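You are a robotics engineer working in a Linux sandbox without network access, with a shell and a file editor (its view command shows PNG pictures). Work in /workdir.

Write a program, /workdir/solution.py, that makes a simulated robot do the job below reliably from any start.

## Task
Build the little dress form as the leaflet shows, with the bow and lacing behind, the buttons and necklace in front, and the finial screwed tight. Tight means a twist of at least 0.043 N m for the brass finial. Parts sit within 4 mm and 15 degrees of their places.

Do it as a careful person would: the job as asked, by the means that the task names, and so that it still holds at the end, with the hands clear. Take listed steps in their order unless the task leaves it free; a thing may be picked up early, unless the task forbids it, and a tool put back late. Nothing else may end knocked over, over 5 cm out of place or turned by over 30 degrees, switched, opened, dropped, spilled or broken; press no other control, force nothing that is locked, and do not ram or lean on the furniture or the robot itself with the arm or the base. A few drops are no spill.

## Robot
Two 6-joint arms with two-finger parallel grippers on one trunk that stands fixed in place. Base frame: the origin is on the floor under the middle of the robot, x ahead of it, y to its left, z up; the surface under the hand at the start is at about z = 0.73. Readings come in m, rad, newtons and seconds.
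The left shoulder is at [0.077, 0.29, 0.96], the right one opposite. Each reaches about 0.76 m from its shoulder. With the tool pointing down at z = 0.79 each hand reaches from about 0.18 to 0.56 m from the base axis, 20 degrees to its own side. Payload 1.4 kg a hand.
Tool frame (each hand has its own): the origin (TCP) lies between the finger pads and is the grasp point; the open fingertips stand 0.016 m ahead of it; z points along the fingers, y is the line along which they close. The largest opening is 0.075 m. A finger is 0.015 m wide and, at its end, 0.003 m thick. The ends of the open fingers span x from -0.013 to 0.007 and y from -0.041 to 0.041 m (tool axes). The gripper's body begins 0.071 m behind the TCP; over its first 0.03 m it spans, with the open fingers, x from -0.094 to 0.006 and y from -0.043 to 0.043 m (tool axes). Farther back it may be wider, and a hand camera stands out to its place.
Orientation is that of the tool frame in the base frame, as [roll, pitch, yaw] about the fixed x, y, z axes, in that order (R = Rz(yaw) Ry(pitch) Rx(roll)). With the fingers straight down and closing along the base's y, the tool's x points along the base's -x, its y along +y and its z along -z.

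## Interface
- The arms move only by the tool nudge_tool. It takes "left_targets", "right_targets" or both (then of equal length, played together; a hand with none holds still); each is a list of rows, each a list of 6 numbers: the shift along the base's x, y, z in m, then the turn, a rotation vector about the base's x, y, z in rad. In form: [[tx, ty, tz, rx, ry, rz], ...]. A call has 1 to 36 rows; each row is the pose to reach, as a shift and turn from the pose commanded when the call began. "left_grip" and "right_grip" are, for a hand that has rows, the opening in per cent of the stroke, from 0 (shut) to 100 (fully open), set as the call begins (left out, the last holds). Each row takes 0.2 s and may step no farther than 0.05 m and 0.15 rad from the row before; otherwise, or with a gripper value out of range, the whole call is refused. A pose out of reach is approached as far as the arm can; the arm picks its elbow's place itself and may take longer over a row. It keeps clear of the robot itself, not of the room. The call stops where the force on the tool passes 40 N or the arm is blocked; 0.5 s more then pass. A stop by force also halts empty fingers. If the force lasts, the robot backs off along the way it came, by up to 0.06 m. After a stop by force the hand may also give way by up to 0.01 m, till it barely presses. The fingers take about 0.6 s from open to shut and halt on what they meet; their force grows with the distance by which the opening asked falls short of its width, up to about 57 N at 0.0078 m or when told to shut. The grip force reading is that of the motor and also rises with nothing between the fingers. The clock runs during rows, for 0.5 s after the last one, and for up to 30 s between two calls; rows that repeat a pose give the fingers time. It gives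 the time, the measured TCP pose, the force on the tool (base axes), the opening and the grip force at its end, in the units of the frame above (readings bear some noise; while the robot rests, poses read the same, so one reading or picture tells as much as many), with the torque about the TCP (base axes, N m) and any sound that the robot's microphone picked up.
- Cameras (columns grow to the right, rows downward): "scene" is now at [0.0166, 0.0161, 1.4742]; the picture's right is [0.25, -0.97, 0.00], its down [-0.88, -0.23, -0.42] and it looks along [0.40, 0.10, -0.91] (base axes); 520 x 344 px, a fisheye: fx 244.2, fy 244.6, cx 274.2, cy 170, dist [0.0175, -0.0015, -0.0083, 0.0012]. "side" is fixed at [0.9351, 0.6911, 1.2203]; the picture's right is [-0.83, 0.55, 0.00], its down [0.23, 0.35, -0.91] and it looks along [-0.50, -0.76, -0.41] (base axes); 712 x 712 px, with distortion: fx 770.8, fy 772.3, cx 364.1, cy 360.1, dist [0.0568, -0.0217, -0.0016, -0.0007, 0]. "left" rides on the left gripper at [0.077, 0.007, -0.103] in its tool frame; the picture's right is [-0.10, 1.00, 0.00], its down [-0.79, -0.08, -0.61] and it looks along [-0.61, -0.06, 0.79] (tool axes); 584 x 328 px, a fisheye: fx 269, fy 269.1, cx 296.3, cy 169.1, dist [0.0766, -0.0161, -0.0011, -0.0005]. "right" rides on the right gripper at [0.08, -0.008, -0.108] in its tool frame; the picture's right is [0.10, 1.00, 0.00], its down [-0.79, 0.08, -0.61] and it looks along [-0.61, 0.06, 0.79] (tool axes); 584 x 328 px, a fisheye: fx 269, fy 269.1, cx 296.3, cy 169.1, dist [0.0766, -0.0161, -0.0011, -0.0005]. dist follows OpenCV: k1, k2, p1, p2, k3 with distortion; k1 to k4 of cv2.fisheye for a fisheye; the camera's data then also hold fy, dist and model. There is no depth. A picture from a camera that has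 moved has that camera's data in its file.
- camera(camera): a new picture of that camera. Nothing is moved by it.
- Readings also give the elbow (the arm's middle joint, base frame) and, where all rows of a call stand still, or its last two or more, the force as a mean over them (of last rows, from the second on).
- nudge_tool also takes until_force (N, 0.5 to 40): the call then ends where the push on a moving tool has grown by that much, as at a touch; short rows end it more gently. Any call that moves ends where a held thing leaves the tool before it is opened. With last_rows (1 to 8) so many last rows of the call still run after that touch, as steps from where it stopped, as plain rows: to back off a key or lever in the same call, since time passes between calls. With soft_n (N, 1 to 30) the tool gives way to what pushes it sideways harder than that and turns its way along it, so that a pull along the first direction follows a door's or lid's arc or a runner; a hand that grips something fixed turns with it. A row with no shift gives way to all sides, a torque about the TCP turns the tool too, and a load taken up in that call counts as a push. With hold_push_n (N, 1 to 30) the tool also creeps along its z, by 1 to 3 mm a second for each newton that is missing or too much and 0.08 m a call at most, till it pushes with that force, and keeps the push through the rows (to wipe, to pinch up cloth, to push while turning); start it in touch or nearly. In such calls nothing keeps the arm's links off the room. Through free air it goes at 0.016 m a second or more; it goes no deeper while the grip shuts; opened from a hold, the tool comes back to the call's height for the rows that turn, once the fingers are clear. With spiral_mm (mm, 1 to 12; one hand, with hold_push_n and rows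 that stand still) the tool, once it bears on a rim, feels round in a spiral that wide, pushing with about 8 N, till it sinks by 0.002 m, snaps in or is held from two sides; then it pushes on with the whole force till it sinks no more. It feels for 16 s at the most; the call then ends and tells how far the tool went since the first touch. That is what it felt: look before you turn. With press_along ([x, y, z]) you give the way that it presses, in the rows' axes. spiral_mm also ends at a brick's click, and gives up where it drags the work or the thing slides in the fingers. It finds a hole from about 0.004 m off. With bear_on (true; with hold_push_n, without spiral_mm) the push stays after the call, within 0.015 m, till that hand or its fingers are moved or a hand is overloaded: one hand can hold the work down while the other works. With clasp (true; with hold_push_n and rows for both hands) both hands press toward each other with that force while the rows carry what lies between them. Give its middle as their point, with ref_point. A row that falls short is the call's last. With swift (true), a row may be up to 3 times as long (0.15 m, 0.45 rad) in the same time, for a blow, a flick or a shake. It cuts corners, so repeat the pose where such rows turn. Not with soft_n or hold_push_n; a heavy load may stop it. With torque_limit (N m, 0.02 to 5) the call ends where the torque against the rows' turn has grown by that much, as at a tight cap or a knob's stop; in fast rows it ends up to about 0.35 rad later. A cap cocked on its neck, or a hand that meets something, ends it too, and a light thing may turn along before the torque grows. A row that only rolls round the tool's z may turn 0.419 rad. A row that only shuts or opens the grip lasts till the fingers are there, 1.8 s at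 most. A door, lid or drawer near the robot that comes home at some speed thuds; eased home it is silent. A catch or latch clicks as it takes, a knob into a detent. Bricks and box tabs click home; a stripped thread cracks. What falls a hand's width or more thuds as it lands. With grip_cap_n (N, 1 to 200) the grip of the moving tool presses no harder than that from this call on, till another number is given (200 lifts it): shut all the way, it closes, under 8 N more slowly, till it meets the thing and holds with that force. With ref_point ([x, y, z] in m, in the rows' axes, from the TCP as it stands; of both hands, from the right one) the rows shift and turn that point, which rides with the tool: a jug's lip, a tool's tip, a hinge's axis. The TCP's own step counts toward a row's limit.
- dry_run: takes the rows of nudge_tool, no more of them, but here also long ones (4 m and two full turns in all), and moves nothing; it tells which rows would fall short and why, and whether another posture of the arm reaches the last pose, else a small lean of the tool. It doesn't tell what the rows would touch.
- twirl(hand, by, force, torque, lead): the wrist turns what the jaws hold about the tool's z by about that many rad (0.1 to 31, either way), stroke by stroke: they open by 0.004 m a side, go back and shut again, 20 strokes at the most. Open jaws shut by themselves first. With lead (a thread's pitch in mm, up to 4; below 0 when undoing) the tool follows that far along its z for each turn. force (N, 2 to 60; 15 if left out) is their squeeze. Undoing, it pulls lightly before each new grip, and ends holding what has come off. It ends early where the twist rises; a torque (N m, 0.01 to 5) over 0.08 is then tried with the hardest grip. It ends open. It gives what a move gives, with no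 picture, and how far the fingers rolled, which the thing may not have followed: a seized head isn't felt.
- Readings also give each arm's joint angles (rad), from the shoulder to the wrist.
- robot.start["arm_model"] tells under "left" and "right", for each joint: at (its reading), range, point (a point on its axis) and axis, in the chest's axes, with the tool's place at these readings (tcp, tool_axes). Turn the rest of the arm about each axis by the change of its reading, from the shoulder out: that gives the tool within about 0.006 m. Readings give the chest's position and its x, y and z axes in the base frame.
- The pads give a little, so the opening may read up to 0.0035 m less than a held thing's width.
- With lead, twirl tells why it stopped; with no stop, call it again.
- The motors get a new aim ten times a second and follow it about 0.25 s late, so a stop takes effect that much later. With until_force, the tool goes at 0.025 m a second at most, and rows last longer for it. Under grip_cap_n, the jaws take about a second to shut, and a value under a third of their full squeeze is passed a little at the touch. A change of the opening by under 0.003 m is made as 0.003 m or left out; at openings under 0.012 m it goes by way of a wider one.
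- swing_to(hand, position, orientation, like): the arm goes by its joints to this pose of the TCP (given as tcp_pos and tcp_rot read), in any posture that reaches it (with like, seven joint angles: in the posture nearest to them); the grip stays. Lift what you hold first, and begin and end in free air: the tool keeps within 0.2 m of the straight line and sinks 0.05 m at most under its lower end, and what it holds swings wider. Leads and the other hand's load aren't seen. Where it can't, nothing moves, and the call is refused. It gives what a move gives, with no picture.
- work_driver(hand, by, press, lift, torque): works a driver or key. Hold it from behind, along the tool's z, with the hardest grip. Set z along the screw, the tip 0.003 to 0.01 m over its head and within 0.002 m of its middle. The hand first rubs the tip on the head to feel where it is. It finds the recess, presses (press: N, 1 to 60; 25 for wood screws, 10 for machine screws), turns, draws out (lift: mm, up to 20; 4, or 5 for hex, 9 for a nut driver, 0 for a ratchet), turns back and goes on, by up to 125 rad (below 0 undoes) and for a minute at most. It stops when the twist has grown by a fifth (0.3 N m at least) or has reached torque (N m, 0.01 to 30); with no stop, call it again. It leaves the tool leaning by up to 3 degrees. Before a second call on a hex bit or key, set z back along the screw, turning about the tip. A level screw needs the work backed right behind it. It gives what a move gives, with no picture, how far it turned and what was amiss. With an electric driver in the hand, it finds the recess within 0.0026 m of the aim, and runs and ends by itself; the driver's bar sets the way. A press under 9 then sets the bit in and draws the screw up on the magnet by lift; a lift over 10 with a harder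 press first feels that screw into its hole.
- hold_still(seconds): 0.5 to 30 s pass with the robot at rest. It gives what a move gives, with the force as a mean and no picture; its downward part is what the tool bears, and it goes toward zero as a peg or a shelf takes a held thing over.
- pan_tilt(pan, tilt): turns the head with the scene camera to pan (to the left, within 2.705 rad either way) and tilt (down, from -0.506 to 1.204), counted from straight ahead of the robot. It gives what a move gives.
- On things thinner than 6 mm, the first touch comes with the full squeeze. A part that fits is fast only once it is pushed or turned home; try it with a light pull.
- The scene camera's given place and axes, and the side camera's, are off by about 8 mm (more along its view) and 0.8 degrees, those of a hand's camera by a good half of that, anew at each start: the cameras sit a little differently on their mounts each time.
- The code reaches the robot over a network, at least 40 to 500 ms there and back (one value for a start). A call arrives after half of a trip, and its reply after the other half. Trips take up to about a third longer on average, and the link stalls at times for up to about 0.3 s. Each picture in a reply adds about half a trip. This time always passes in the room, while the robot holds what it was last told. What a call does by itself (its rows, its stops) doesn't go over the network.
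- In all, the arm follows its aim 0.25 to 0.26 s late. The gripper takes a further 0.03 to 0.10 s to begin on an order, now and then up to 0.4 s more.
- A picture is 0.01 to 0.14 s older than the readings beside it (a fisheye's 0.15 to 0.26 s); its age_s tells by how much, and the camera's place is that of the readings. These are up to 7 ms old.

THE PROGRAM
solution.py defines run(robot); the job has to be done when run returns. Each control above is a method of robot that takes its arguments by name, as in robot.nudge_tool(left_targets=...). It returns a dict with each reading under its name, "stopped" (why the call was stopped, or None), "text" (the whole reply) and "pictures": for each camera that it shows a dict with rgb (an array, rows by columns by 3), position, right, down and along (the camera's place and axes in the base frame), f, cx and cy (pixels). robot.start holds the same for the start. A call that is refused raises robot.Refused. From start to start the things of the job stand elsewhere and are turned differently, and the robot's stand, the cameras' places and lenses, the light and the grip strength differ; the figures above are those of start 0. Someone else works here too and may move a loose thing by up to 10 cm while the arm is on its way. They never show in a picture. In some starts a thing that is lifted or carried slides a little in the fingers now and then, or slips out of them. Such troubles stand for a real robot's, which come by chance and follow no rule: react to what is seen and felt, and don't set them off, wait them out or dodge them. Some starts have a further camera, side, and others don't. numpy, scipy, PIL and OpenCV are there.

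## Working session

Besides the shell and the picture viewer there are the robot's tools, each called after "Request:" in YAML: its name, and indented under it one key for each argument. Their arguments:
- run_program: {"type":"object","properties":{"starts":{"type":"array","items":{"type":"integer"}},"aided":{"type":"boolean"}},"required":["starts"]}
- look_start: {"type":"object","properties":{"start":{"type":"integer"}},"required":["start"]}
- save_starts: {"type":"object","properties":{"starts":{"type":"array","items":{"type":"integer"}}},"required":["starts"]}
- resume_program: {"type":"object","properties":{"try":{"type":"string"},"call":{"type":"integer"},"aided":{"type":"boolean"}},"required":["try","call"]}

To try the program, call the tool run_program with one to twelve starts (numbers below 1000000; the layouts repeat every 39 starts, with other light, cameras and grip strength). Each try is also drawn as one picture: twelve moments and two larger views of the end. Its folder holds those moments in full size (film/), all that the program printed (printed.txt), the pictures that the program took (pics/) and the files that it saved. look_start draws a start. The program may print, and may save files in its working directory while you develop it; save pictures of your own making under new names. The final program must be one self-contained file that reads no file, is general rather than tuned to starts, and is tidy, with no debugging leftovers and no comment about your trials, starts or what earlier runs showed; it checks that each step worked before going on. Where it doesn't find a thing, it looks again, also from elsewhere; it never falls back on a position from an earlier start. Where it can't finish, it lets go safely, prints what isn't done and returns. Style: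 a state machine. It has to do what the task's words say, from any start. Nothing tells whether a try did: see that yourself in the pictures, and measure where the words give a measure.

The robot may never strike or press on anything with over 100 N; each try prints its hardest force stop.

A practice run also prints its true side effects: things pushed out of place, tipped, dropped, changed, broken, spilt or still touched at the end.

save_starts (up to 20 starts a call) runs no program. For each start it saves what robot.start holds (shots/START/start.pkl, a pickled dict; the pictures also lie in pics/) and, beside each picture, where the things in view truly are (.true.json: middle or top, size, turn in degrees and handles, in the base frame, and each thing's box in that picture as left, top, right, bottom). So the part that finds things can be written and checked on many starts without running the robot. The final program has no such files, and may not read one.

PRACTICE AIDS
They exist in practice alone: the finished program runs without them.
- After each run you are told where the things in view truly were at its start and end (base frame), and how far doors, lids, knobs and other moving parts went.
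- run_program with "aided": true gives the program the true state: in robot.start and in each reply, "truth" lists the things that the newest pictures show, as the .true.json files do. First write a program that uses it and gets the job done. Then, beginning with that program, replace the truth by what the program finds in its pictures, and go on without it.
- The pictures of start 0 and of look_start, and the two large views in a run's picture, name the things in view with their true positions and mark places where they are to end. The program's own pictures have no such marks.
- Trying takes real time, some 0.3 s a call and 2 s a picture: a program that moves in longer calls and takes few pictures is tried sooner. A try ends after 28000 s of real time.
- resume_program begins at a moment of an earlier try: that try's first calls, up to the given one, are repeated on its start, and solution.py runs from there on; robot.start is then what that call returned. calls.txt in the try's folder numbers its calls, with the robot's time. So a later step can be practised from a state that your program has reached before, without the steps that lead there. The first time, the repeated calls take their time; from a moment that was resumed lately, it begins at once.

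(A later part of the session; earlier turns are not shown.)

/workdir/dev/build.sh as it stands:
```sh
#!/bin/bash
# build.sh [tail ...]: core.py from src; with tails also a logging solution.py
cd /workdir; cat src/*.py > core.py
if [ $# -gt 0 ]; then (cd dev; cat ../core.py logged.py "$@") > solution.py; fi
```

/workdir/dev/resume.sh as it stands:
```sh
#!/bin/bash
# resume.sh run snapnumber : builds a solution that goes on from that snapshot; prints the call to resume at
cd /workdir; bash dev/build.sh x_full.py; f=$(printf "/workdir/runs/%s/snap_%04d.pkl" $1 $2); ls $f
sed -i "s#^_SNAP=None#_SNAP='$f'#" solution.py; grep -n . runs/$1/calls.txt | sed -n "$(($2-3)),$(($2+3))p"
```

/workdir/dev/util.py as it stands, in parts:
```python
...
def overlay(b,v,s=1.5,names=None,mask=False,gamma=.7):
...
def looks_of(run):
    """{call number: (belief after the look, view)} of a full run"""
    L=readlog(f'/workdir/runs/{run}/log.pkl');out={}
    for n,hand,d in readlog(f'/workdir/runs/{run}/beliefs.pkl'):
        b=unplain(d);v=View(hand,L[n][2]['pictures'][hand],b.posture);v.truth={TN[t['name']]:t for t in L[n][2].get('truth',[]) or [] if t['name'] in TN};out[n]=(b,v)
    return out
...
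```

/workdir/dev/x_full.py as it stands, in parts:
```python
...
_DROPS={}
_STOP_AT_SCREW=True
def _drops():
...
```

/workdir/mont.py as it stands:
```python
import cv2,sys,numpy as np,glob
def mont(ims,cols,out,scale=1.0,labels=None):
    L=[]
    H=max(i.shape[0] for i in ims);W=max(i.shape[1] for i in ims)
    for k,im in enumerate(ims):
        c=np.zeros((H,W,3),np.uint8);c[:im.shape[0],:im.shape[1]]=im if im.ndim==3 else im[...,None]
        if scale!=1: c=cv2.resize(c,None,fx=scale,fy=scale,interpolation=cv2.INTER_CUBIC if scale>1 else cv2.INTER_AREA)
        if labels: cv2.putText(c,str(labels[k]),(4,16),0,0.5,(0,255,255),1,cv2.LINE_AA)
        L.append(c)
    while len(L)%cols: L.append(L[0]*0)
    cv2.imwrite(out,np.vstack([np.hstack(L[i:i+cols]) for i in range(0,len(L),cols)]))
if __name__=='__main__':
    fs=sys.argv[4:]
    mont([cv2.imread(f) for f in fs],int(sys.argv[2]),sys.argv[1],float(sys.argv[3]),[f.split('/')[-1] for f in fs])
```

```bash
cd /workdir; sed -i 's/^_STOP_AT_SCREW=True/_STOP_AT_SCREW=True\n_STOP_AFTER=None/' dev/x_full.py; bash dev/resume.sh 037_start162 141; cat dev/logged.py; sed -n 1,8p dev/x_full.py | cut -c1-200
```

```text
/workdir/runs/037_start162/snap_0141.pkl
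138:138 281.0 s nudge_tool
139:139 281.4 s camera
140:140 285.5 s nudge_tool
141:141 285.9 s camera
142:142 295.8 s nudge_tool
143:143 299.8 s nudge_tool
144:144 300.2 s camera

import pickle as _pickle, time as _time, traceback as _traceback
np.set_printoptions(precision=1,suppress=True,linewidth=190)
_CAP=900
class Logged:
    def __init__(s,robot):
        s._r=robot;s.start=robot.start;s.Refused=robot.Refused;s._f=open('log.pkl','wb');s.n=0;s.truth={};s._put('start',{},robot.start)
    def _put(s,name,k,r):
        _pickle.dump((name,k,r),s._f);s._f.flush();s.last=r
        for t in r.get('truth',[]) or []: s.truth[t['name']]=t
    def __getattr__(s,name):
        def call(**k):
            if s.n>=_CAP: raise RuntimeError('call cap')
            r=getattr(s._r,name)(**k);s.n+=1;s._put(name,k,r);return r
        return call
import sys as _sys
_TN={'cast foot':'foot','turned column':'column','large skirt hoop':'large hoop','middle skirt hoop':'middle hoop','small skirt hoop':'small hoop','hip block':'hip','corset block':'corset','bust block
_OFF={'hip':-.005,'corset':.0026,'bust':.0033}
_SNAP=None
_run=run;_D={};_T0=_time.time()
def _note(*a):
    f=_D.setdefault('f',None) or _D.__setitem__('f',open('notes.txt','w')) or _D['f']
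    r=_D['robot'];print(f"[{r.n} t{_D['rig'].reading['t']:.0f} c{_time.process_time():.0f}]",*a,file=f,flush=True)
```

```bash
cd /workdir; sed -i 's/^_CAP=900/_CAP=85/' solution.py
```

```text
(no output)
```

Request:
resume_program:
  try: "037_start162"
  call: 141
  aided: true

```text
start 162: the program ran to its end; ended at 440 s after 85 calls; force stops 0; side effects: none; picture: runs/038_start162/film.png
truly, at the start (base frame, m): cast foot middle [0.509, -0.085, 0.752], turned -135.0 degrees; turned column middle [0.36, -0.071, 0.759], turned 1.0 degrees; large skirt hoop middle [0.697, 0.003, 0.755], turned -120.0 degrees; middle skirt hoop middle [0.459, -0.286, 0.755], turned -35.0 degrees; small skirt hoop middle [0.602, 0.14, 0.755], turned 101.0 degrees; hip block middle [0.337, -0.172, 0.758], turned 25.0 degrees; corset block middle [0.423, -0.144, 0.76], turned 70.0 degrees; bust block middle [0.44, -0.016, 0.761], turned 73.0 degrees; neck piece middle [0.536, -0.232, 0.752], turned 40.0 degrees; brass finial middle [0.452, 0.075, 0.739], turned 35.0 degrees; teal project board middle [0.53, -0.106, 0.734], turned -135.0 degrees; dress form leaflet middle [0.721, -0.297, 0.863], turned -135.0 degrees
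truly, at the end (base frame, m): cast foot middle [0.509, -0.085, 0.752], turned -135.0 degrees; turned column middle [0.509, -0.085, 0.775], turned -136.0 degrees; large skirt hoop middle [0.509, -0.086, 0.801], turned 134.0 degrees; middle skirt hoop middle [0.509, -0.086, 0.823], turned -45.0 degrees; small skirt hoop middle [0.602, 0.14, 0.755], turned 101.0 degrees; hip block middle [0.337, -0.172, 0.758], turned 25.0 degrees; corset block middle [0.423, -0.179, 0.76], turned 157.0 degrees; bust block middle [0.35, -0.381, 0.761], turned 157.0 degrees; neck piece middle [0.536, -0.232, 0.752], turned 40.0 degrees; brass finial middle [0.498, 0.036, 0.75], turned 154.0 degrees; teal project board middle [0.53, -0.106, 0.734], turned -135.0 degrees; dress form leaflet middle [0.721, -0.297, 0.863], turned -135.0 degrees
Traceback (most recent call last):
  File "solution.py", line 3010, in run
    try: builder.run()
         ~~~~~~~~~~~^^
  File "solution.py", line 2727, in run
    state = state()
  File "solution.py", line 2946, in g
    x=f(*a,**k)
  File "solution.py", line 2803, in fetch
    pick(self.rig, self.move)
    ~~~~^^^^^^^^^^^^^^^^^^^^^
  File "solution.py", line 2252, in pick
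    reach_for(rig, move)
    ~~~~~~~~~^^^^^^^^^^^
  File "solution.py", line 2234, in reach_for
    look_at(rig, name, [hand])
    ~~~~~~~^^^^^^^^^^^^^^^^^^^
  File "solution.py", line 2136, in look_at
    return confirm(rig.belief, name, [rig.look(hand) for hand in eyes])
                                      ~~~~~~~~^^^^^^
  File "solution.py", line 2946, in g
    x=f(*a,**k)
  File "solution.py", line 1546, in look
    view = self.picture(hand)
  File "solution.py", line 1537, in picture
    picture = self.robot.camera(camera=source)["pictures"][source]
              ~~~~~~~~~~~~~~~~~^^^^^^^^^^^^^^^
  File "solution.py", line 2921, in call
    if s.n>=_CAP: raise RuntimeError('call cap')
                  ^^^^^^^^^^^^^^^^^^^^^^^^^^^^^^
RuntimeError: call cap
```

```bash
cd /workdir; head -60 runs/038_start162/notes.txt | cut -c1-190; cd dev; python3 - <<'EOF'
from util import *
LK=looks_of('038_start162');ns=sorted(LK)[:6]
ims=[overlay(*LK[n],s=1.2,names=['large hoop']) for n in ns]
cv2.imwrite('/tmp/v.png',np.vstack([np.hstack(ims[i:i+2]) for i in (0,2,4)]));print(ns)
EOF
```

```text
[0 t286 c1] STATE decide 
[0 t286 c4] STATE pull large hoop right ease 3.78 tilt 25 skew -45 spot [702.6 -34.5] lean 0
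[1 t292 c4] travel r off [ 0.  -0.4  0.4 -0.3  0.1  0.3]
[2 t292 c4] look r boa:0.93/0.71/31 lar:0.93/0.75/424 || foo(3.7,2.5,0.8|-0|0/0) col(3.7,2.7,0.7|-1|0/0) lar(3.7,2.5,0.1|-0|0/0)
[3 t295 c4] glide r miss [-0.8  0.4 -1.3] [ 0.2  0.2 -0.3]
[4 t295 c4] look r boa:0.72/0.43/37 lar:0.90/0.70/341 || foo(3.7,2.5,0.8|-0|0/0) col(3.7,2.7,0.7|-1|0/0) lar(3.8,2.7,0.1|-0|0/0)
[5 t297 c4] glide r miss [ 0.5 -0.   0.8] [ 0.2 -0.1 -0. ]
[6 t297 c4] look r boa:0.52/0.32/37 lar:0.84/0.61/312 || foo(3.7,2.5,0.8|-0|0/0) col(3.7,2.7,0.7|-1|0/0) lar(3.9,2.8,0.1|1|0/0)
[7 t299 c4] glide r miss [ 0.  -0.3 -0.8] [-0.  -0.1  0.1]
[8 t299 c4] look r boa:0.49/0.25/39 lar:0.81/0.59/306 || foo(3.7,2.5,0.8|-0|0/0) col(3.7,2.7,0.7|-1|0/0) lar(3.9,2.9,0.1|1|0/0)
[9 t304 c4] glide r miss [ 0.5  1.1 -0. ] [ 0.  -0.5 -0. ]
[10 t306 c4] glide r miss [-0.9  0.5 -3. ] [-0.2 -0.  -0. ]
[10 t306 c4] STATE decide 
[10 t306 c4] STATE search 
[11 t312 c5] travel r off [-0.4  0.   0.5 -0.5 -0.4 -0.8]
[12 t317 c5] travel l off [ 0.   0.   0.   0.1  0.1 -0. ]
[14 t320 c5] travel l off [-0.1  0.1 -0.  -0.2 -0.1  0.2]
[16 t326 c5] travel l off [ 0.2 -0.  -0.   0.   0.1  0. ]
[17 t330 c5] travel r off [ 0.  -0.6  1.  -0.6 -0.1 -0.2]
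[19 t333 c5] travel r off [-0.   0.3 -0.6  0.1 -0.   0.3]
[20 t333 c7] found lar:0.74
[20 t333 c8] STATE decide 
[20 t333 c8] STATE fetch large hoop right ease 0.07 tilt 56 skew -10 seat
[21 t340 c8] travel r off [ 0.  -0.2  0.   0.4  0.2 -0.1]
[22 t340 c9] look r rig:0.99/0.92/91 boa:0.41/0.19/94 lar:0.90/0.69/377 || foo(3.7,2.6,0.8|-0|0/0) col(3.7,2.9,0.6|-1|0/0) lar(3.8,1.6,0.3|0|0/0)
[23 t343 c9] glide r miss [-0.6 -0.9 -1.8] [-0.4  0.5 -0.1]
[24 t343 c9] look r rig:0.99/0.93/73 boa:0.25/0.12/96 lar:0.83/0.60/403 || foo(3.7,2.6,0.8|-0|0/0) col(3.7,2.9,0.6|-1|0/0) lar(3.9,1.3,0.3|0|0/0)
[25 t345 c9] glide r miss [-0.2 -0.3  0. ] [-0.   0.1 -0.1]
[26 t345 c9] look r rig:0.99/0.93/74 boa:0.34/0.17/92 lar:0.71/0.41/382 || foo(3.7,2.6,0.8|-0|0/0) col(3.7,2.9,0.6|-1|0/0) lar(3.9,1.2,0.3|0|0/0)
[27 t347 c9] grip r 0 -> 8.0
[28 t349 c9] glide r miss [-1.5 -0.7 -3.3] [ 0.1  0.3 -0. ]
[29 t349 c9] look r boa:0.49/0.24/88 lar:0.69/0.49/369 || foo(3.7,2.7,0.8|-0|0/0) col(3.7,2.9,0.6|-1|0/0) lar(3.7,1.0,-0.7|0|1/0)
[29 t349 c9] STATE fit 
[30 t355 c9] travel r off [ 0.1 -0.4  0.8 -1.  -0.4 -0.6]
[31 t360 c9] travel l off [ 0.  -0.3  0.3 -0.2  0.1  0. ]
[31 t360 c9] watch True
[32 t360 c10] look r boa:0.52/0.22/105 col:0.97/0.85/99 lar:0.57/0.34/365 || foo(3.7,2.7,0.8|-0|0/0) col(3.7,3.0,0.6|-2|0/0) lar(3.5,2.9,0.1|-1|0/0)
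[33 t360 c10] look l lef:0.92/0.83/107 boa:0.56/0.30/109 col:0.94/0.75/78 lar:0.63/0.34/319 || foo(3.7,2.5,0.8|-0|0/0) col(3.7,2.8,0.7|-2|0/0) lar(3.9,2.4,-1.0|-1|0/0)
[34 t363 c10] glide r miss [-0.6  1.   0.1] [ 0.1 -0.1 -0. ]
[35 t363 c10] look r boa:0.23/0.06/97 col:0.83/0.64/130 lar:0.58/0.35/365 || foo(3.7,2.5,0.8|-0|0/0) col(3.7,2.8,0.6|-2|0/0) lar(3.6,2.9,0.5|-0|0/0)
[36 t363 c10] look l lef:0.94/0.85/107 boa:0.55/0.32/109 col:0.94/0.73/78 lar:0.62/0.36/329 || foo(3.7,2.4,0.8|-0|0/0) col(3.8,2.8,0.6|-2|0/0) lar(4.0,2.4,0.0|-0|0/0)
[37 t366 c11] glide r miss [-0.   0.7 -0. ] [ 0.  -0.2 -0.1]
[38 t366 c11] look r boa:0.22/0.05/97 col:0.82/0.61/132 lar:0.59/0.34/364 || foo(3.7,2.4,0.8|-0|0/0) col(3.8,2.8,0.6|-2|0/0) lar(3.2,2.9,0.2|-0|0/0)
[39 t366 c11] look l lef:0.91/0.83/107 boa:0.54/0.30/109 col:0.96/0.75/77 lar:0.63/0.38/330 || foo(3.8,2.4,0.8|-0|0/0) col(3.8,2.7,0.6|-2|0/0) lar(3.3,2.6,-0.3|-0|0/0)
[40 t369 c11] glide r miss [-1.2 -0.9 -2.2] [-0.3  0.3  0.1]
[41 t369 c11] look r boa:0.28/0.07/96 col:0.88/0.67/125 lar:0.59/0.35/366 || foo(3.8,2.4,0.8|-0|0/0) col(3.8,2.7,0.6|-3|0/0) lar(2.9,2.6,0.8|-0|0/0)
[42 t369 c12] look l lef:0.93/0.84/107 boa:0.57/0.34/109 col:0.95/0.69/77 lar:0.59/0.35/327 || foo(3.8,2.3,0.8|-0|0/0) col(3.8,2.7,0.6|-3|0/0) lar(3.1,2.2,0.4|-0|0/0)
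[43 t372 c12] glide r miss [0.6 0.7 1. ] [ 0.1 -0.   0.1]
[44 t372 c12] look r boa:0.22/0.05/96 col:0.81/0.59/130 lar:0.60/0.36/366 || foo(3.8,2.3,0.8|-0|0/0) col(3.8,2.7,0.6|-4|0/0) lar(3.1,2.9,0.7|-0|0/0)
[45 t372 c12] look l lef:0.93/0.84/107 boa:0.57/0.34/109 col:0.92/0.74/77 lar:0.58/0.36/331 || foo(3.8,2.3,0.8|-0|0/0) col(3.8,2.7,0.6|-4|0/0) lar(3.6,2.4,0.3|-0|0/0)
[46 t376 c12] glide r miss [ 0.3 -0.2  1.4] [-0.   0.   0.1]
[47 t378 c12] glide r miss [0.2 0.1 0.2] [-0.   0.1  0.1]
[48 t379 c12] grip r 28 -> 28.0
[49 t381 c12] glide r miss [ 0.8  0.7 -1.3] [ 0.  -0.  -0.1]
[50 t381 c13] look r rig:0.78/0.62/109 boa:0.47/0.20/97 col:0.96/0.63/69 lar:0.77/0.50/384 || foo(3.8,2.3,0.8|-0|0/0) col(3.8,2.5,0.6|-3|0/0) lar(4.0,3.3,0.8|-1|0/0)
[51 t381 c13] look l lef:0.95/0.85/107 boa:0.51/0.29/106 col:0.84/0.68/59 lar:0.62/0.38/345 || foo(3.8,2.3,0.8|-0|0/0) col(3.9,2.4,0.6|-3|0/0) lar(4.2,3.1,0.6|-1|0/0)
[51 t381 c13] STATE decide 
[51 t381 c13] STATE fetch middle hoop right ease 1.00 tilt 30 skew 0 seat
[52 t387 c13] travel r off [-0.   0.2 -0.1 -0.1  0.5  0.2]
[53 t387 c13] look r rig:0.95/0.82/109 boa:0.80/0.58/94 lar:0.94/0.65/103 mid:0.90/0.70/415 || foo(3.8,2.2,0.8|-0|0/0) col(3.9,2.3,0.6|-3|0/0) lar(4.2,2.9,0.6|-1|0/0) mid(3.1,2.2,0.9|0|0/0)
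[2, 4, 6, 8, 22, 24]
```

View /tmp/v.png

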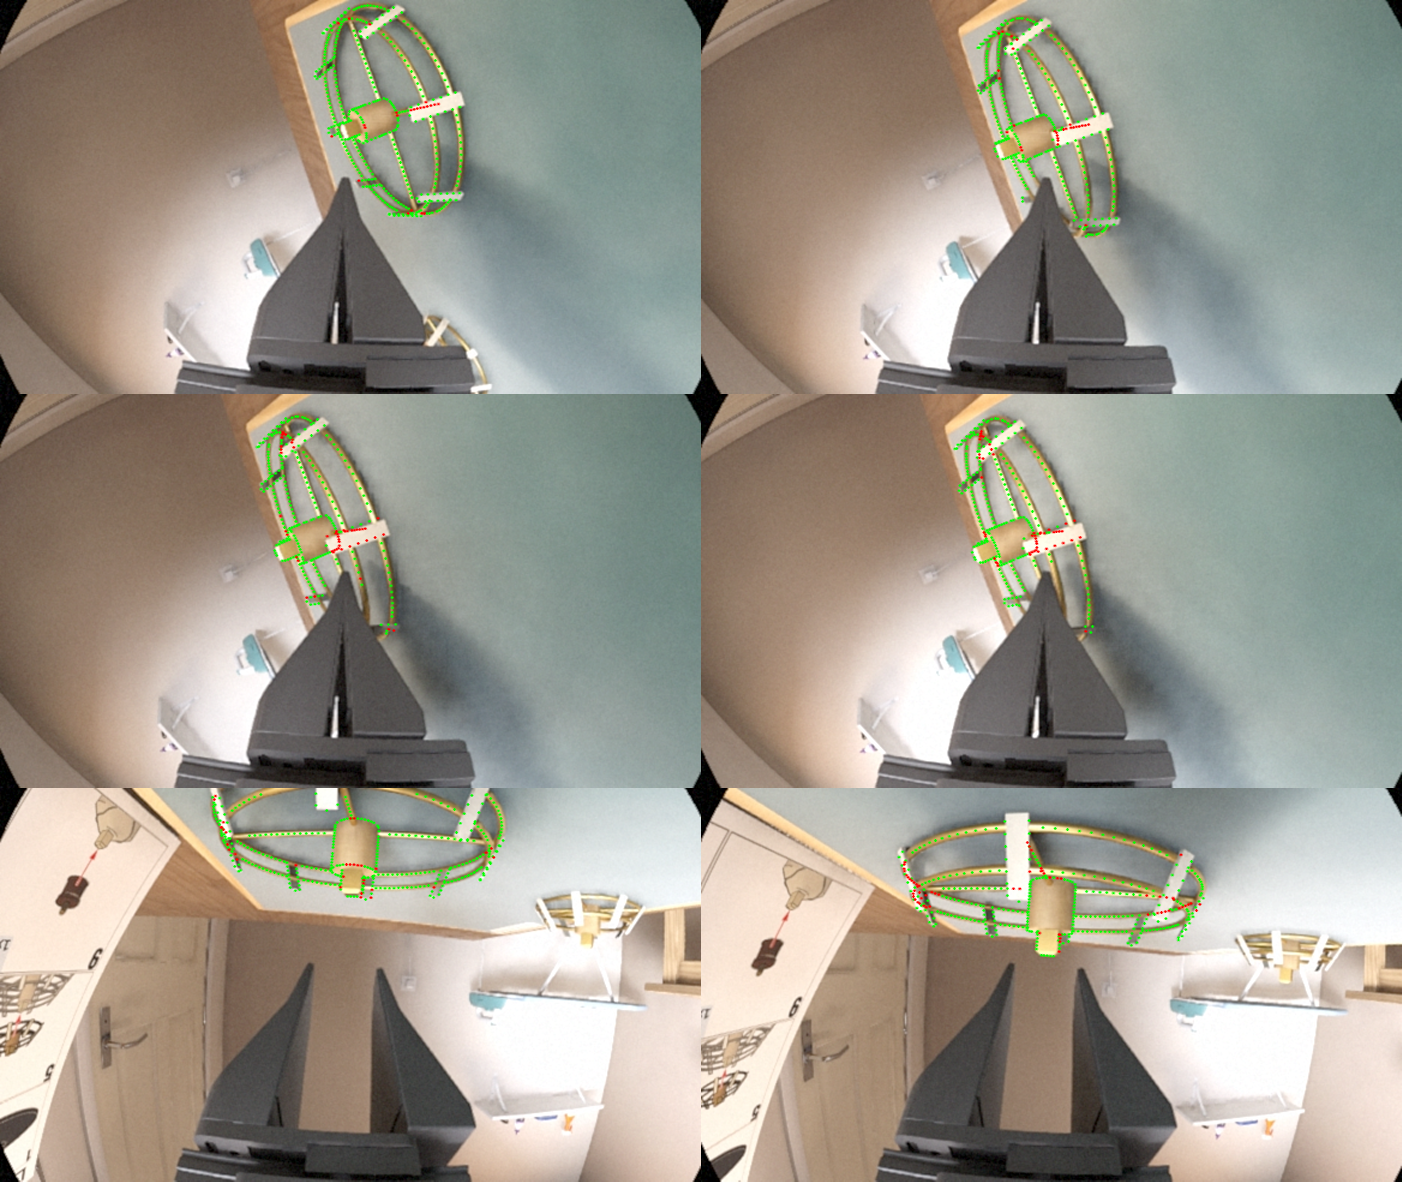

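```bash
cd /workdir; bash dev/build.sh x_full.py; grep -n "^_SNAP\|^_CAP\|^_DROPS" solution.py; rm -rf runs/02[0-9]_*/pics; df -h /workdir | tail -1
```

```text
2912:_CAP=900
2927:_SNAP=None
2981:_DROPS={}
/dev/vda        252G   22G   61G  26% /
```

Request:
run_program:
  starts: [198,203,204,206,207,209]

```text
start 198: the program ran to its end; ended at 734 s after 538 calls; force stops 0; side effects: none; picture: runs/039_start198/film.png
truly, at the start (base frame, m): cast foot middle [0.438, -0.085, 0.752], turned -135.0 degrees; turned column middle [0.305, -0.05, 0.759], turned 65.0 degrees; large skirt hoop middle [0.626, 0.003, 0.755], turned -120.0 degrees; middle skirt hoop middle [0.384, -0.271, 0.755], turned -164.0 degrees; small skirt hoop middle [0.485, 0.14, 0.755], turned -83.0 degrees; hip block middle [0.341, 0.009, 0.758], turned -23.0 degrees; corset block middle [0.55, -0.132, 0.76], turned -160.0 degrees; bust block middle [0.643, 0.205, 0.761], turned -107.0 degrees; neck piece middle [0.361, -0.122, 0.752], turned 23.0 degrees; brass finial middle [0.4, 0.037, 0.748], turned -168.0 degrees; teal project board middle [0.46, -0.106, 0.734], turned -135.0 degrees; dress form leaflet middle [0.681, -0.277, 0.863], turned -136.0 degrees
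truly, at the end (base frame, m): cast foot middle [0.439, -0.085, 0.752], turned -135.0 degrees; turned column middle [0.438, -0.085, 0.775], turned -46.0 degrees; large skirt hoop middle [0.438, -0.085, 0.801], turned -135.0 degrees; middle skirt hoop middle [0.437, -0.085, 0.823], turned 137.0 degrees; small skirt hoop middle [0.437, -0.084, 0.845], turned -133.0 degrees; hip block middle [0.441, -0.088, 0.87], turned -132.0 degrees; corset block middle [0.435, -0.083, 0.9], turned -135.0 degrees; bust block middle [0.435, -0.083, 0.933], turned -132.0 degrees; neck piece middle [0.437, -0.085, 0.958], turned 45.0 degrees; brass finial middle [0.437, -0.085, 0.973], turned -60.0 degrees
The dress form is built.

start 203: the program ran to its end; ended at 881 s after 609 calls; force stops 0; side effects: none; picture: runs/039_start203/film.png
truly, at the start (base frame, m): cast foot middle [0.412, -0.036, 0.752], turned -135.0 degrees; turned column middle [0.33, 0.068, 0.759], turned 148.0 degrees; large skirt hoop middle [0.599, 0.053, 0.755], turned -120.0 degrees; middle skirt hoop middle [0.352, -0.257, 0.755], turned 19.0 degrees; small skirt hoop middle [0.471, 0.116, 0.755], turned -105.0 degrees; hip block middle [0.294, 0.012, 0.758], turned 164.0 degrees; corset block middle [0.323, -0.069, 0.76], turned -128.0 degrees; bust block middle [0.559, 0.237, 0.761], turned 20.0 degrees; neck piece middle [0.412, -0.165, 0.752], turned -115.0 degrees; brass finial middle [0.376, 0.083, 0.748], turned 69.0 degrees; teal project board middle [0.433, -0.057, 0.734], turned -135.0 degrees; dress form leaflet middle [0.63, -0.258, 0.863], turned -133.0 degrees
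truly, at the end (base frame, m): cast foot middle [0.412, -0.036, 0.752], turned -135.0 degrees; turned column middle [0.412, -0.036, 0.775], turned 42.0 degrees; large skirt hoop middle [0.412, -0.036, 0.801], turned -133.0 degrees; middle skirt hoop middle [0.412, -0.036, 0.823], turned 142.0 degrees; small skirt hoop middle [0.412, -0.036, 0.845], turned -126.0 degrees; hip block middle [0.416, -0.039, 0.87], turned -130.0 degrees; corset block middle [0.41, -0.034, 0.9], turned -132.0 degrees; bust block middle [0.41, -0.034, 0.933], turned -127.0 degrees; neck piece middle [0.412, -0.036, 0.958], turned -39.0 degrees; brass finial middle [0.412, -0.036, 0.973], turned 142.0 degrees
The dress form is built.

start 204: the program ran to its end; ended at 817 s after 610 calls; force stops 0; side effects: none; picture: runs/039_start204/film.png
truly, at the start (base frame, m): cast foot middle [0.467, -0.031, 0.752], turned -135.0 degrees; turned column middle [0.313, -0.004, 0.759], turned 132.0 degrees; large skirt hoop middle [0.654, 0.059, 0.755], turned -120.0 degrees; middle skirt hoop middle [0.401, -0.239, 0.755], turned -151.0 degrees; small skirt hoop middle [0.526, 0.121, 0.755], turned -105.0 degrees; hip block middle [0.296, -0.12, 0.758], turned 25.0 degrees; corset block middle [0.579, -0.077, 0.76], turned -160.0 degrees; bust block middle [0.677, 0.238, 0.761], turned -20.0 degrees; neck piece middle [0.387, -0.073, 0.752], turned 19.0 degrees; brass finial middle [0.433, 0.038, 0.748], turned 117.0 degrees; teal project board middle [0.488, -0.052, 0.734], turned -135.0 degrees; dress form leaflet middle [0.686, -0.262, 0.863], turned -135.0 degrees
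truly, at the end (base frame, m): cast foot middle [0.467, -0.031, 0.752], turned -135.0 degrees; turned column middle [0.467, -0.031, 0.775], turned 130.0 degrees; large skirt hoop middle [0.467, -0.031, 0.801], turned -138.0 degrees; middle skirt hoop middle [0.467, -0.031, 0.823], turned -43.0 degrees; small skirt hoop middle [0.468, -0.031, 0.845], turned -133.0 degrees; hip block middle [0.471, -0.035, 0.87], turned -133.0 degrees; corset block middle [0.466, -0.029, 0.9], turned -136.0 degrees; bust block middle [0.465, -0.029, 0.933], turned -132.0 degrees; neck piece middle [0.467, -0.031, 0.958], turned 45.0 degrees; brass finial middle [0.467, -0.031, 0.973], turned -165.0 degrees
Setback: the corset can't be lined up.
The dress form is built.

start 206: the program ran to its end; ended at 947 s after 631 calls; force stops 0; side effects: none; picture: runs/039_start206/film.png
truly, at the start (base frame, m): cast foot middle [0.474, 0.021, 0.752], turned -135.0 degrees; turned column middle [0.378, 0.069, 0.759], turned -34.0 degrees; large skirt hoop middle [0.661, 0.109, 0.755], turned -120.0 degrees; middle skirt hoop middle [0.385, -0.157, 0.755], turned 123.0 degrees; small skirt hoop middle [0.542, 0.24, 0.755], turned 16.0 degrees; hip block middle [0.302, -0.066, 0.758], turned 25.0 degrees; corset block middle [0.586, -0.026, 0.76], turned -160.0 degrees; bust block middle [0.63, 0.296, 0.761], turned -29.0 degrees; neck piece middle [0.521, -0.148, 0.752], turned -140.0 degrees; brass finial middle [0.411, 0.124, 0.748], turned 45.0 degrees; teal project board middle [0.495, 0.0, 0.734], turned -135.0 degrees; dress form leaflet middle [0.695, -0.189, 0.863], turned -134.0 degrees
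truly, at the end (base frame, m): cast foot middle [0.474, 0.021, 0.752], turned -136.0 degrees; turned column middle [0.474, 0.021, 0.775], turned -50.0 degrees; large skirt hoop middle [0.474, 0.021, 0.801], turned -138.0 degrees; middle skirt hoop middle [0.474, 0.021, 0.823], turned 138.0 degrees; small skirt hoop middle [0.474, 0.021, 0.845], turned -42.0 degrees; hip block middle [0.478, 0.018, 0.87], turned -131.0 degrees; corset block middle [0.472, 0.023, 0.9], turned -135.0 degrees; bust block middle [0.471, 0.024, 0.933], turned -132.0 degrees; neck piece middle [0.474, 0.022, 0.958], turned -134.0 degrees; brass finial middle [0.474, 0.022, 0.973], turned -147.0 degrees
The dress form is built.

start 207: the program ran to its end; ended at 845 s after 559 calls; force stops 0; side effects: none; picture: runs/039_start207/film.png
truly, at the start (base frame, m): cast foot middle [0.472, 0.034, 0.752], turned -135.0 degrees; turned column middle [0.338, 0.09, 0.759], turned 133.0 degrees; large skirt hoop middle [0.66, 0.121, 0.755], turned -120.0 degrees; middle skirt hoop middle [0.389, -0.153, 0.755], turned -155.0 degrees; small skirt hoop middle [0.533, 0.186, 0.755], turned -105.0 degrees; hip block middle [0.35, -0.006, 0.758], turned 133.0 degrees; corset block middle [0.584, -0.013, 0.76], turned -160.0 degrees; bust block middle [0.638, 0.327, 0.761], turned -127.0 degrees; neck piece middle [0.493, -0.108, 0.752], turned -113.0 degrees; brass finial middle [0.41, 0.154, 0.748], turned 68.0 degrees; teal project board middle [0.493, 0.013, 0.734], turned -135.0 degrees; dress form leaflet middle [0.675, -0.202, 0.863], turned -135.0 degrees
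truly, at the end (base frame, m): cast foot middle [0.472, 0.034, 0.752], turned -136.0 degrees; turned column middle [0.472, 0.034, 0.775], turned 134.0 degrees; large skirt hoop middle [0.472, 0.033, 0.801], turned -136.0 degrees; middle skirt hoop middle [0.472, 0.033, 0.823], turned -136.0 degrees; small skirt hoop middle [0.473, 0.033, 0.845], turned -135.0 degrees; hip block middle [0.476, 0.029, 0.87], turned -134.0 degrees; corset block middle [0.471, 0.035, 0.9], turned -131.0 degrees; bust block middle [0.471, 0.035, 0.933], turned -134.0 degrees; neck piece middle [0.473, 0.032, 0.958], turned -136.0 degrees; brass finial middle [0.473, 0.032, 0.973], turned 117.0 degrees
The dress form is built.

start 209: the program ran to its end; ended at 1011 s after 575 calls; force stops 0; side effects: none; picture: runs/039_start209/film.png
truly, at the start (base frame, m): cast foot middle [0.438, -0.085, 0.752], turned -135.0 degrees; turned column middle [0.376, -0.01, 0.759], turned -112.0 degrees; large skirt hoop middle [0.626, 0.003, 0.755], turned -120.0 degrees; middle skirt hoop middle [0.368, -0.243, 0.755], turned 139.0 degrees; small skirt hoop middle [0.499, 0.067, 0.755], turned -105.0 degrees; hip block middle [0.267, -0.172, 0.758], turned 25.0 degrees; corset block middle [0.55, -0.132, 0.76], turned -160.0 degrees; bust block middle [0.577, 0.187, 0.761], turned -134.0 degrees; neck piece middle [0.477, -0.202, 0.752], turned -125.0 degrees; brass finial middle [0.364, 0.061, 0.739], turned -171.0 degrees; teal project board middle [0.46, -0.106, 0.734], turned -135.0 degrees; dress form leaflet middle [0.624, -0.329, 0.863], turned -136.0 degrees
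truly, at the end (base frame, m): cast foot middle [0.439, -0.085, 0.752], turned -135.0 degrees; turned column middle [0.439, -0.085, 0.775], turned -139.0 degrees; large skirt hoop middle [0.439, -0.085, 0.801], turned -139.0 degrees; middle skirt hoop middle [0.439, -0.085, 0.823], turned 44.0 degrees; small skirt hoop middle [0.439, -0.085, 0.845], turned -135.0 degrees; hip block middle [0.443, -0.089, 0.87], turned -135.0 degrees; corset block middle [0.437, -0.083, 0.9], turned -135.0 degrees; bust block middle [0.437, -0.083, 0.933], turned -134.0 degrees; neck piece middle [0.44, -0.085, 0.958], turned -136.0 degrees; brass finial middle [0.44, -0.085, 0.973], turned -77.0 degrees; dress form leaflet middle [0.624, -0.329, 0.863], turned -136.0 degrees
Setback: the right arm stopped: stopped in row 5 (right hand): the held thing left the tool; the commanded pose is now the measured one.
Setback: the right arm stopped: stopped in row 5 (right hand): the held thing left the tool; the commanded pose is now the measured one.
The dress form is built.
```

```bash
cd /workdir/runs; for r in 039_*; do echo == $r; grep -n "twist" $r/notes.txt | tail -7 | cut -c1-110; grep "recover\|END" $r/notes.txt | cut -c1-200; done; ls 039_start203/film
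```

```text
== 039_start198
598:[500 t683 c71] twist [-2.6 -2.6 -5.7 -5.1 -5.2 -3.1 -5.2 -5.5] wind 4.5 thread -0.3 [] 
605:[505 t687 c72] twist [-5.  -5.  -6.7 -6.6 -5.9 -5.2 -7.3 -5.5] wind 6.1 thread -0.4 [] 
608:[507 t690 c72] twist [-7.6 -7.6 -8.5 -9.  -8.  -8.5 -9.5 -6.1] wind 8.4 thread -0.4 [] 
611:[509 t691 c72] twist [ -9.1  -9.1  -9.8 -10.  -10.5 -10.2 -11.   -8.4] wind 9.7 thread -0.4 [] 
616:[513 t697 c72] twist [-3.7 -3.7 -5.1 -5.6 -4.9 -3.7 -6.1 -5.5] wind 4.8 thread -0.4 [] 
623:[517 t702 c73] twist [-3.7 -3.7 -5.4 -5.6 -5.  -2.6 -6.8 -5.5] wind 4.9 thread -0.4 [] 
646:[535 t726 c75] twist [ 1.9  1.9  2.8 -0.2 -5.2  5.7  5.9 -5.5] wind -1.5 thread -0.7 [] 
[538 t734 c75] END rss 302 wall 1851
== 039_start203
658:[558 t800 c74] twist [-7.8 -7.8 -6.1 -6.6 -4.2 -6.5 -8.6 -5.5] wind 6.9 thread -0.5 [] 
661:[560 t803 c75] twist [ -9.2  -9.2  -7.1  -8.6  -4.5  -7.  -11.8  -6.9] wind 8.3 thread -0.5 [] 
664:[562 t805 c75] twist [-10.9 -10.9  -9.   -9.1  -7.4  -8.7 -12.1  -8.3] wind 9.7 thread -0.5 [] 
669:[566 t811 c75] twist [-6.8 -6.8 -4.7 -6.1 -5.1 -6.8 -4.7 -5.5] wind 5.9 thread -0.6 [] 
676:[570 t817 c76] twist [-6.9 -6.9 -4.6 -5.9 -4.1 -8.4 -4.1 -5.5] wind 5.8 thread -0.6 [] 
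699:[588 t844 c78] twist [-2.3 -2.3 -0.4 -0.6 -6.8  2.5  5.8 -5.5] wind 1.1 thread -0.6 [] 
722:[606 t871 c80] twist [  0.1   0.1   5.3   2.5 -11.7   0.5   6.8  -5.5] wind -2.6 thread -0.7 [] 
[609 t881 c80] END rss 299 wall 2129
== 039_start204
677:[572 t763 c77] twist [-5.5 -5.5 -5.1 -4.3 -5.6 -5.3 -5.1 -5.5] wind 5.0 thread -1.1 [] 
684:[577 t768 c77] twist [-6.  -6.  -5.5 -5.4 -6.2 -6.  -5.1 -5.5] wind 5.6 thread -1.2 [] 
687:[579 t770 c78] twist [-8.6 -8.6 -7.4 -6.7 -4.9 -5.5 -6.5 -5.6] wind 7.6 thread -1.2 [] 
690:[581 t772 c78] twist [-10.6 -10.6  -8.9  -9.   -6.7  -7.9  -9.2  -7.6] wind 9.5 thread -1.2 [] 
695:[585 t778 c78] twist [-5.8 -5.8 -5.4 -4.9 -6.  -4.9 -4.7 -5.5] wind 5.3 thread -1.2 [] 
702:[589 t782 c79] twist [-5.7 -5.7 -5.5 -4.2 -6.  -4.8 -4.4 -5.5] wind 5.1 thread -1.2 [] 
725:[607 t808 c81] twist [-1.7 -1.7  5.5  1.7 -7.3  2.   3.7 -5.5] wind -1.8 thread -0.9 [] 
[250 t340 c46] STATE recover the corset can't be lined up @line_up:2398 < fit:2421 < fit:2827 < g:2946
[610 t818 c81] END rss 294 wall 2014
== 039_start206
703:[596 t888 c78] twist [-6.6 -6.6 -5.4 -5.  -5.1 -5.2 -7.2 -5.5] wind 5.7 thread -0.6 [] 
706:[598 t890 c79] twist [-8.2 -8.2 -6.6 -6.8 -5.5 -6.5 -8.6 -5.7] wind 7.2 thread -0.6 [] 
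709:[600 t893 c79] twist [-9.6 -9.6 -7.3 -7.7 -6.6 -7.4 -9.9 -7.2] wind 8.2 thread -0.6 [] 
712:[602 t896 c80] twist [-11.3 -11.3  -8.6  -9.2  -7.7  -8.6 -10.5  -8.2] wind 9.7 thread -0.6 [] 
717:[606 t903 c80] twist [-6.7 -6.7 -5.3 -5.4 -5.9 -5.1 -4.2 -5.5] wind 5.8 thread -0.7 [] 
724:[610 t908 c80] twist [-6.7 -6.7 -5.5 -5.3 -6.5 -5.6 -4.1 -5.5] wind 5.8 thread -0.7 [] 
747:[628 t937 c82] twist [-1.9 -1.9  5.   0.2 -7.1  2.9  4.5 -5.5] wind -1.1 thread -0.7 [] 
[631 t947 c82] END rss 295 wall 2262
== 039_start207
628:[524 t786 c68] twist [-7.4 -7.4 -5.2 -5.  -5.6 -5.5 -5.5 -5.5] wind 5.9 thread -0.6 [] 
631:[526 t789 c69] twist [-8.6 -8.6 -5.9 -6.3 -5.8 -6.1 -6.1 -5.9] wind 6.9 thread -0.6 [] 
634:[528 t791 c69] twist [-9.9 -9.9 -6.9 -7.  -6.5 -6.8 -6.8 -6.9] wind 7.9 thread -0.6 [] 
637:[530 t794 c69] twist [-11.5 -11.5  -8.4  -8.6  -8.1  -8.9  -8.9  -7.9] wind 9.5 thread -0.6 [] 
642:[534 t801 c70] twist [-7.8 -7.8 -5.4 -5.4 -6.1 -5.4 -5.4 -5.5] wind 6.2 thread -0.6 [] 
649:[538 t806 c70] twist [-7.7 -7.7 -5.3 -5.5 -6.  -4.9 -4.9 -5.5] wind 6.2 thread -0.6 [] 
672:[556 t834 c72] twist [-1.6 -1.6 -0.5  1.9 -6.3  2.9  2.9 -5.5] wind 0.1 thread -0.7 [] 
[559 t845 c72] END rss 309 wall 2064
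== 039_start209
628:[537 t944 c78] twist [-5.1 -5.1 -5.6 -4.9 -3.2 -5.2 -6.4 -5.5] wind 5.2 thread -0.2 [] 
635:[542 t950 c79] twist [-6.9 -6.9 -6.2 -6.3 -3.5 -6.1 -8.8 -5.5] wind 6.5 thread -0.3 [] 
638:[544 t952 c79] twist [ -8.7  -8.7  -7.4  -8.1  -4.7  -7.9 -10.2  -6.5] wind 8.1 thread -0.3 [] 
641:[546 t956 c80] twist [-10.6 -10.6  -8.6 -10.2  -7.2 -10.4 -10.7  -8.1] wind 9.8 thread -0.3 [] 
646:[550 t962 c80] twist [-5.8 -5.8 -5.5 -5.8 -3.  -5.1 -6.7 -5.5] wind 5.7 thread -0.4 [] 
653:[554 t969 c80] twist [-5.9 -5.9 -5.8 -5.2 -1.4 -4.8 -7.2 -5.5] wind 5.6 thread -0.4 [] 
676:[572 t1000 c82] twist [-1.7 -1.7  3.6 -0.  -6.9  3.7  3.1 -5.5] wind -0.6 thread -0.5 [] 
[41 t86 c18] STATE recover the right arm stopped: stopped in row 5 (right hand): the held thing left the tool; the commanded pose is now the measured one @command:1571 < follow:1588 < glide:1612 < g:2
[194 t344 c39] STATE recover the right arm stopped: stopped in row 5 (right hand): the held thing left the tool; the commanded pose is now the measured one @command:1571 < follow:1588 < glide:1612 < g
[575 t1011 c82] END rss 306 wall 2199
00_0s.png
01_30s.png
02_76s.png
03_114s.png
04_149s.png
05_214s.png
06_272s.png
07_376s.png
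08_468s.png
09_647s.png
10_761s.png
11_881s.png
```

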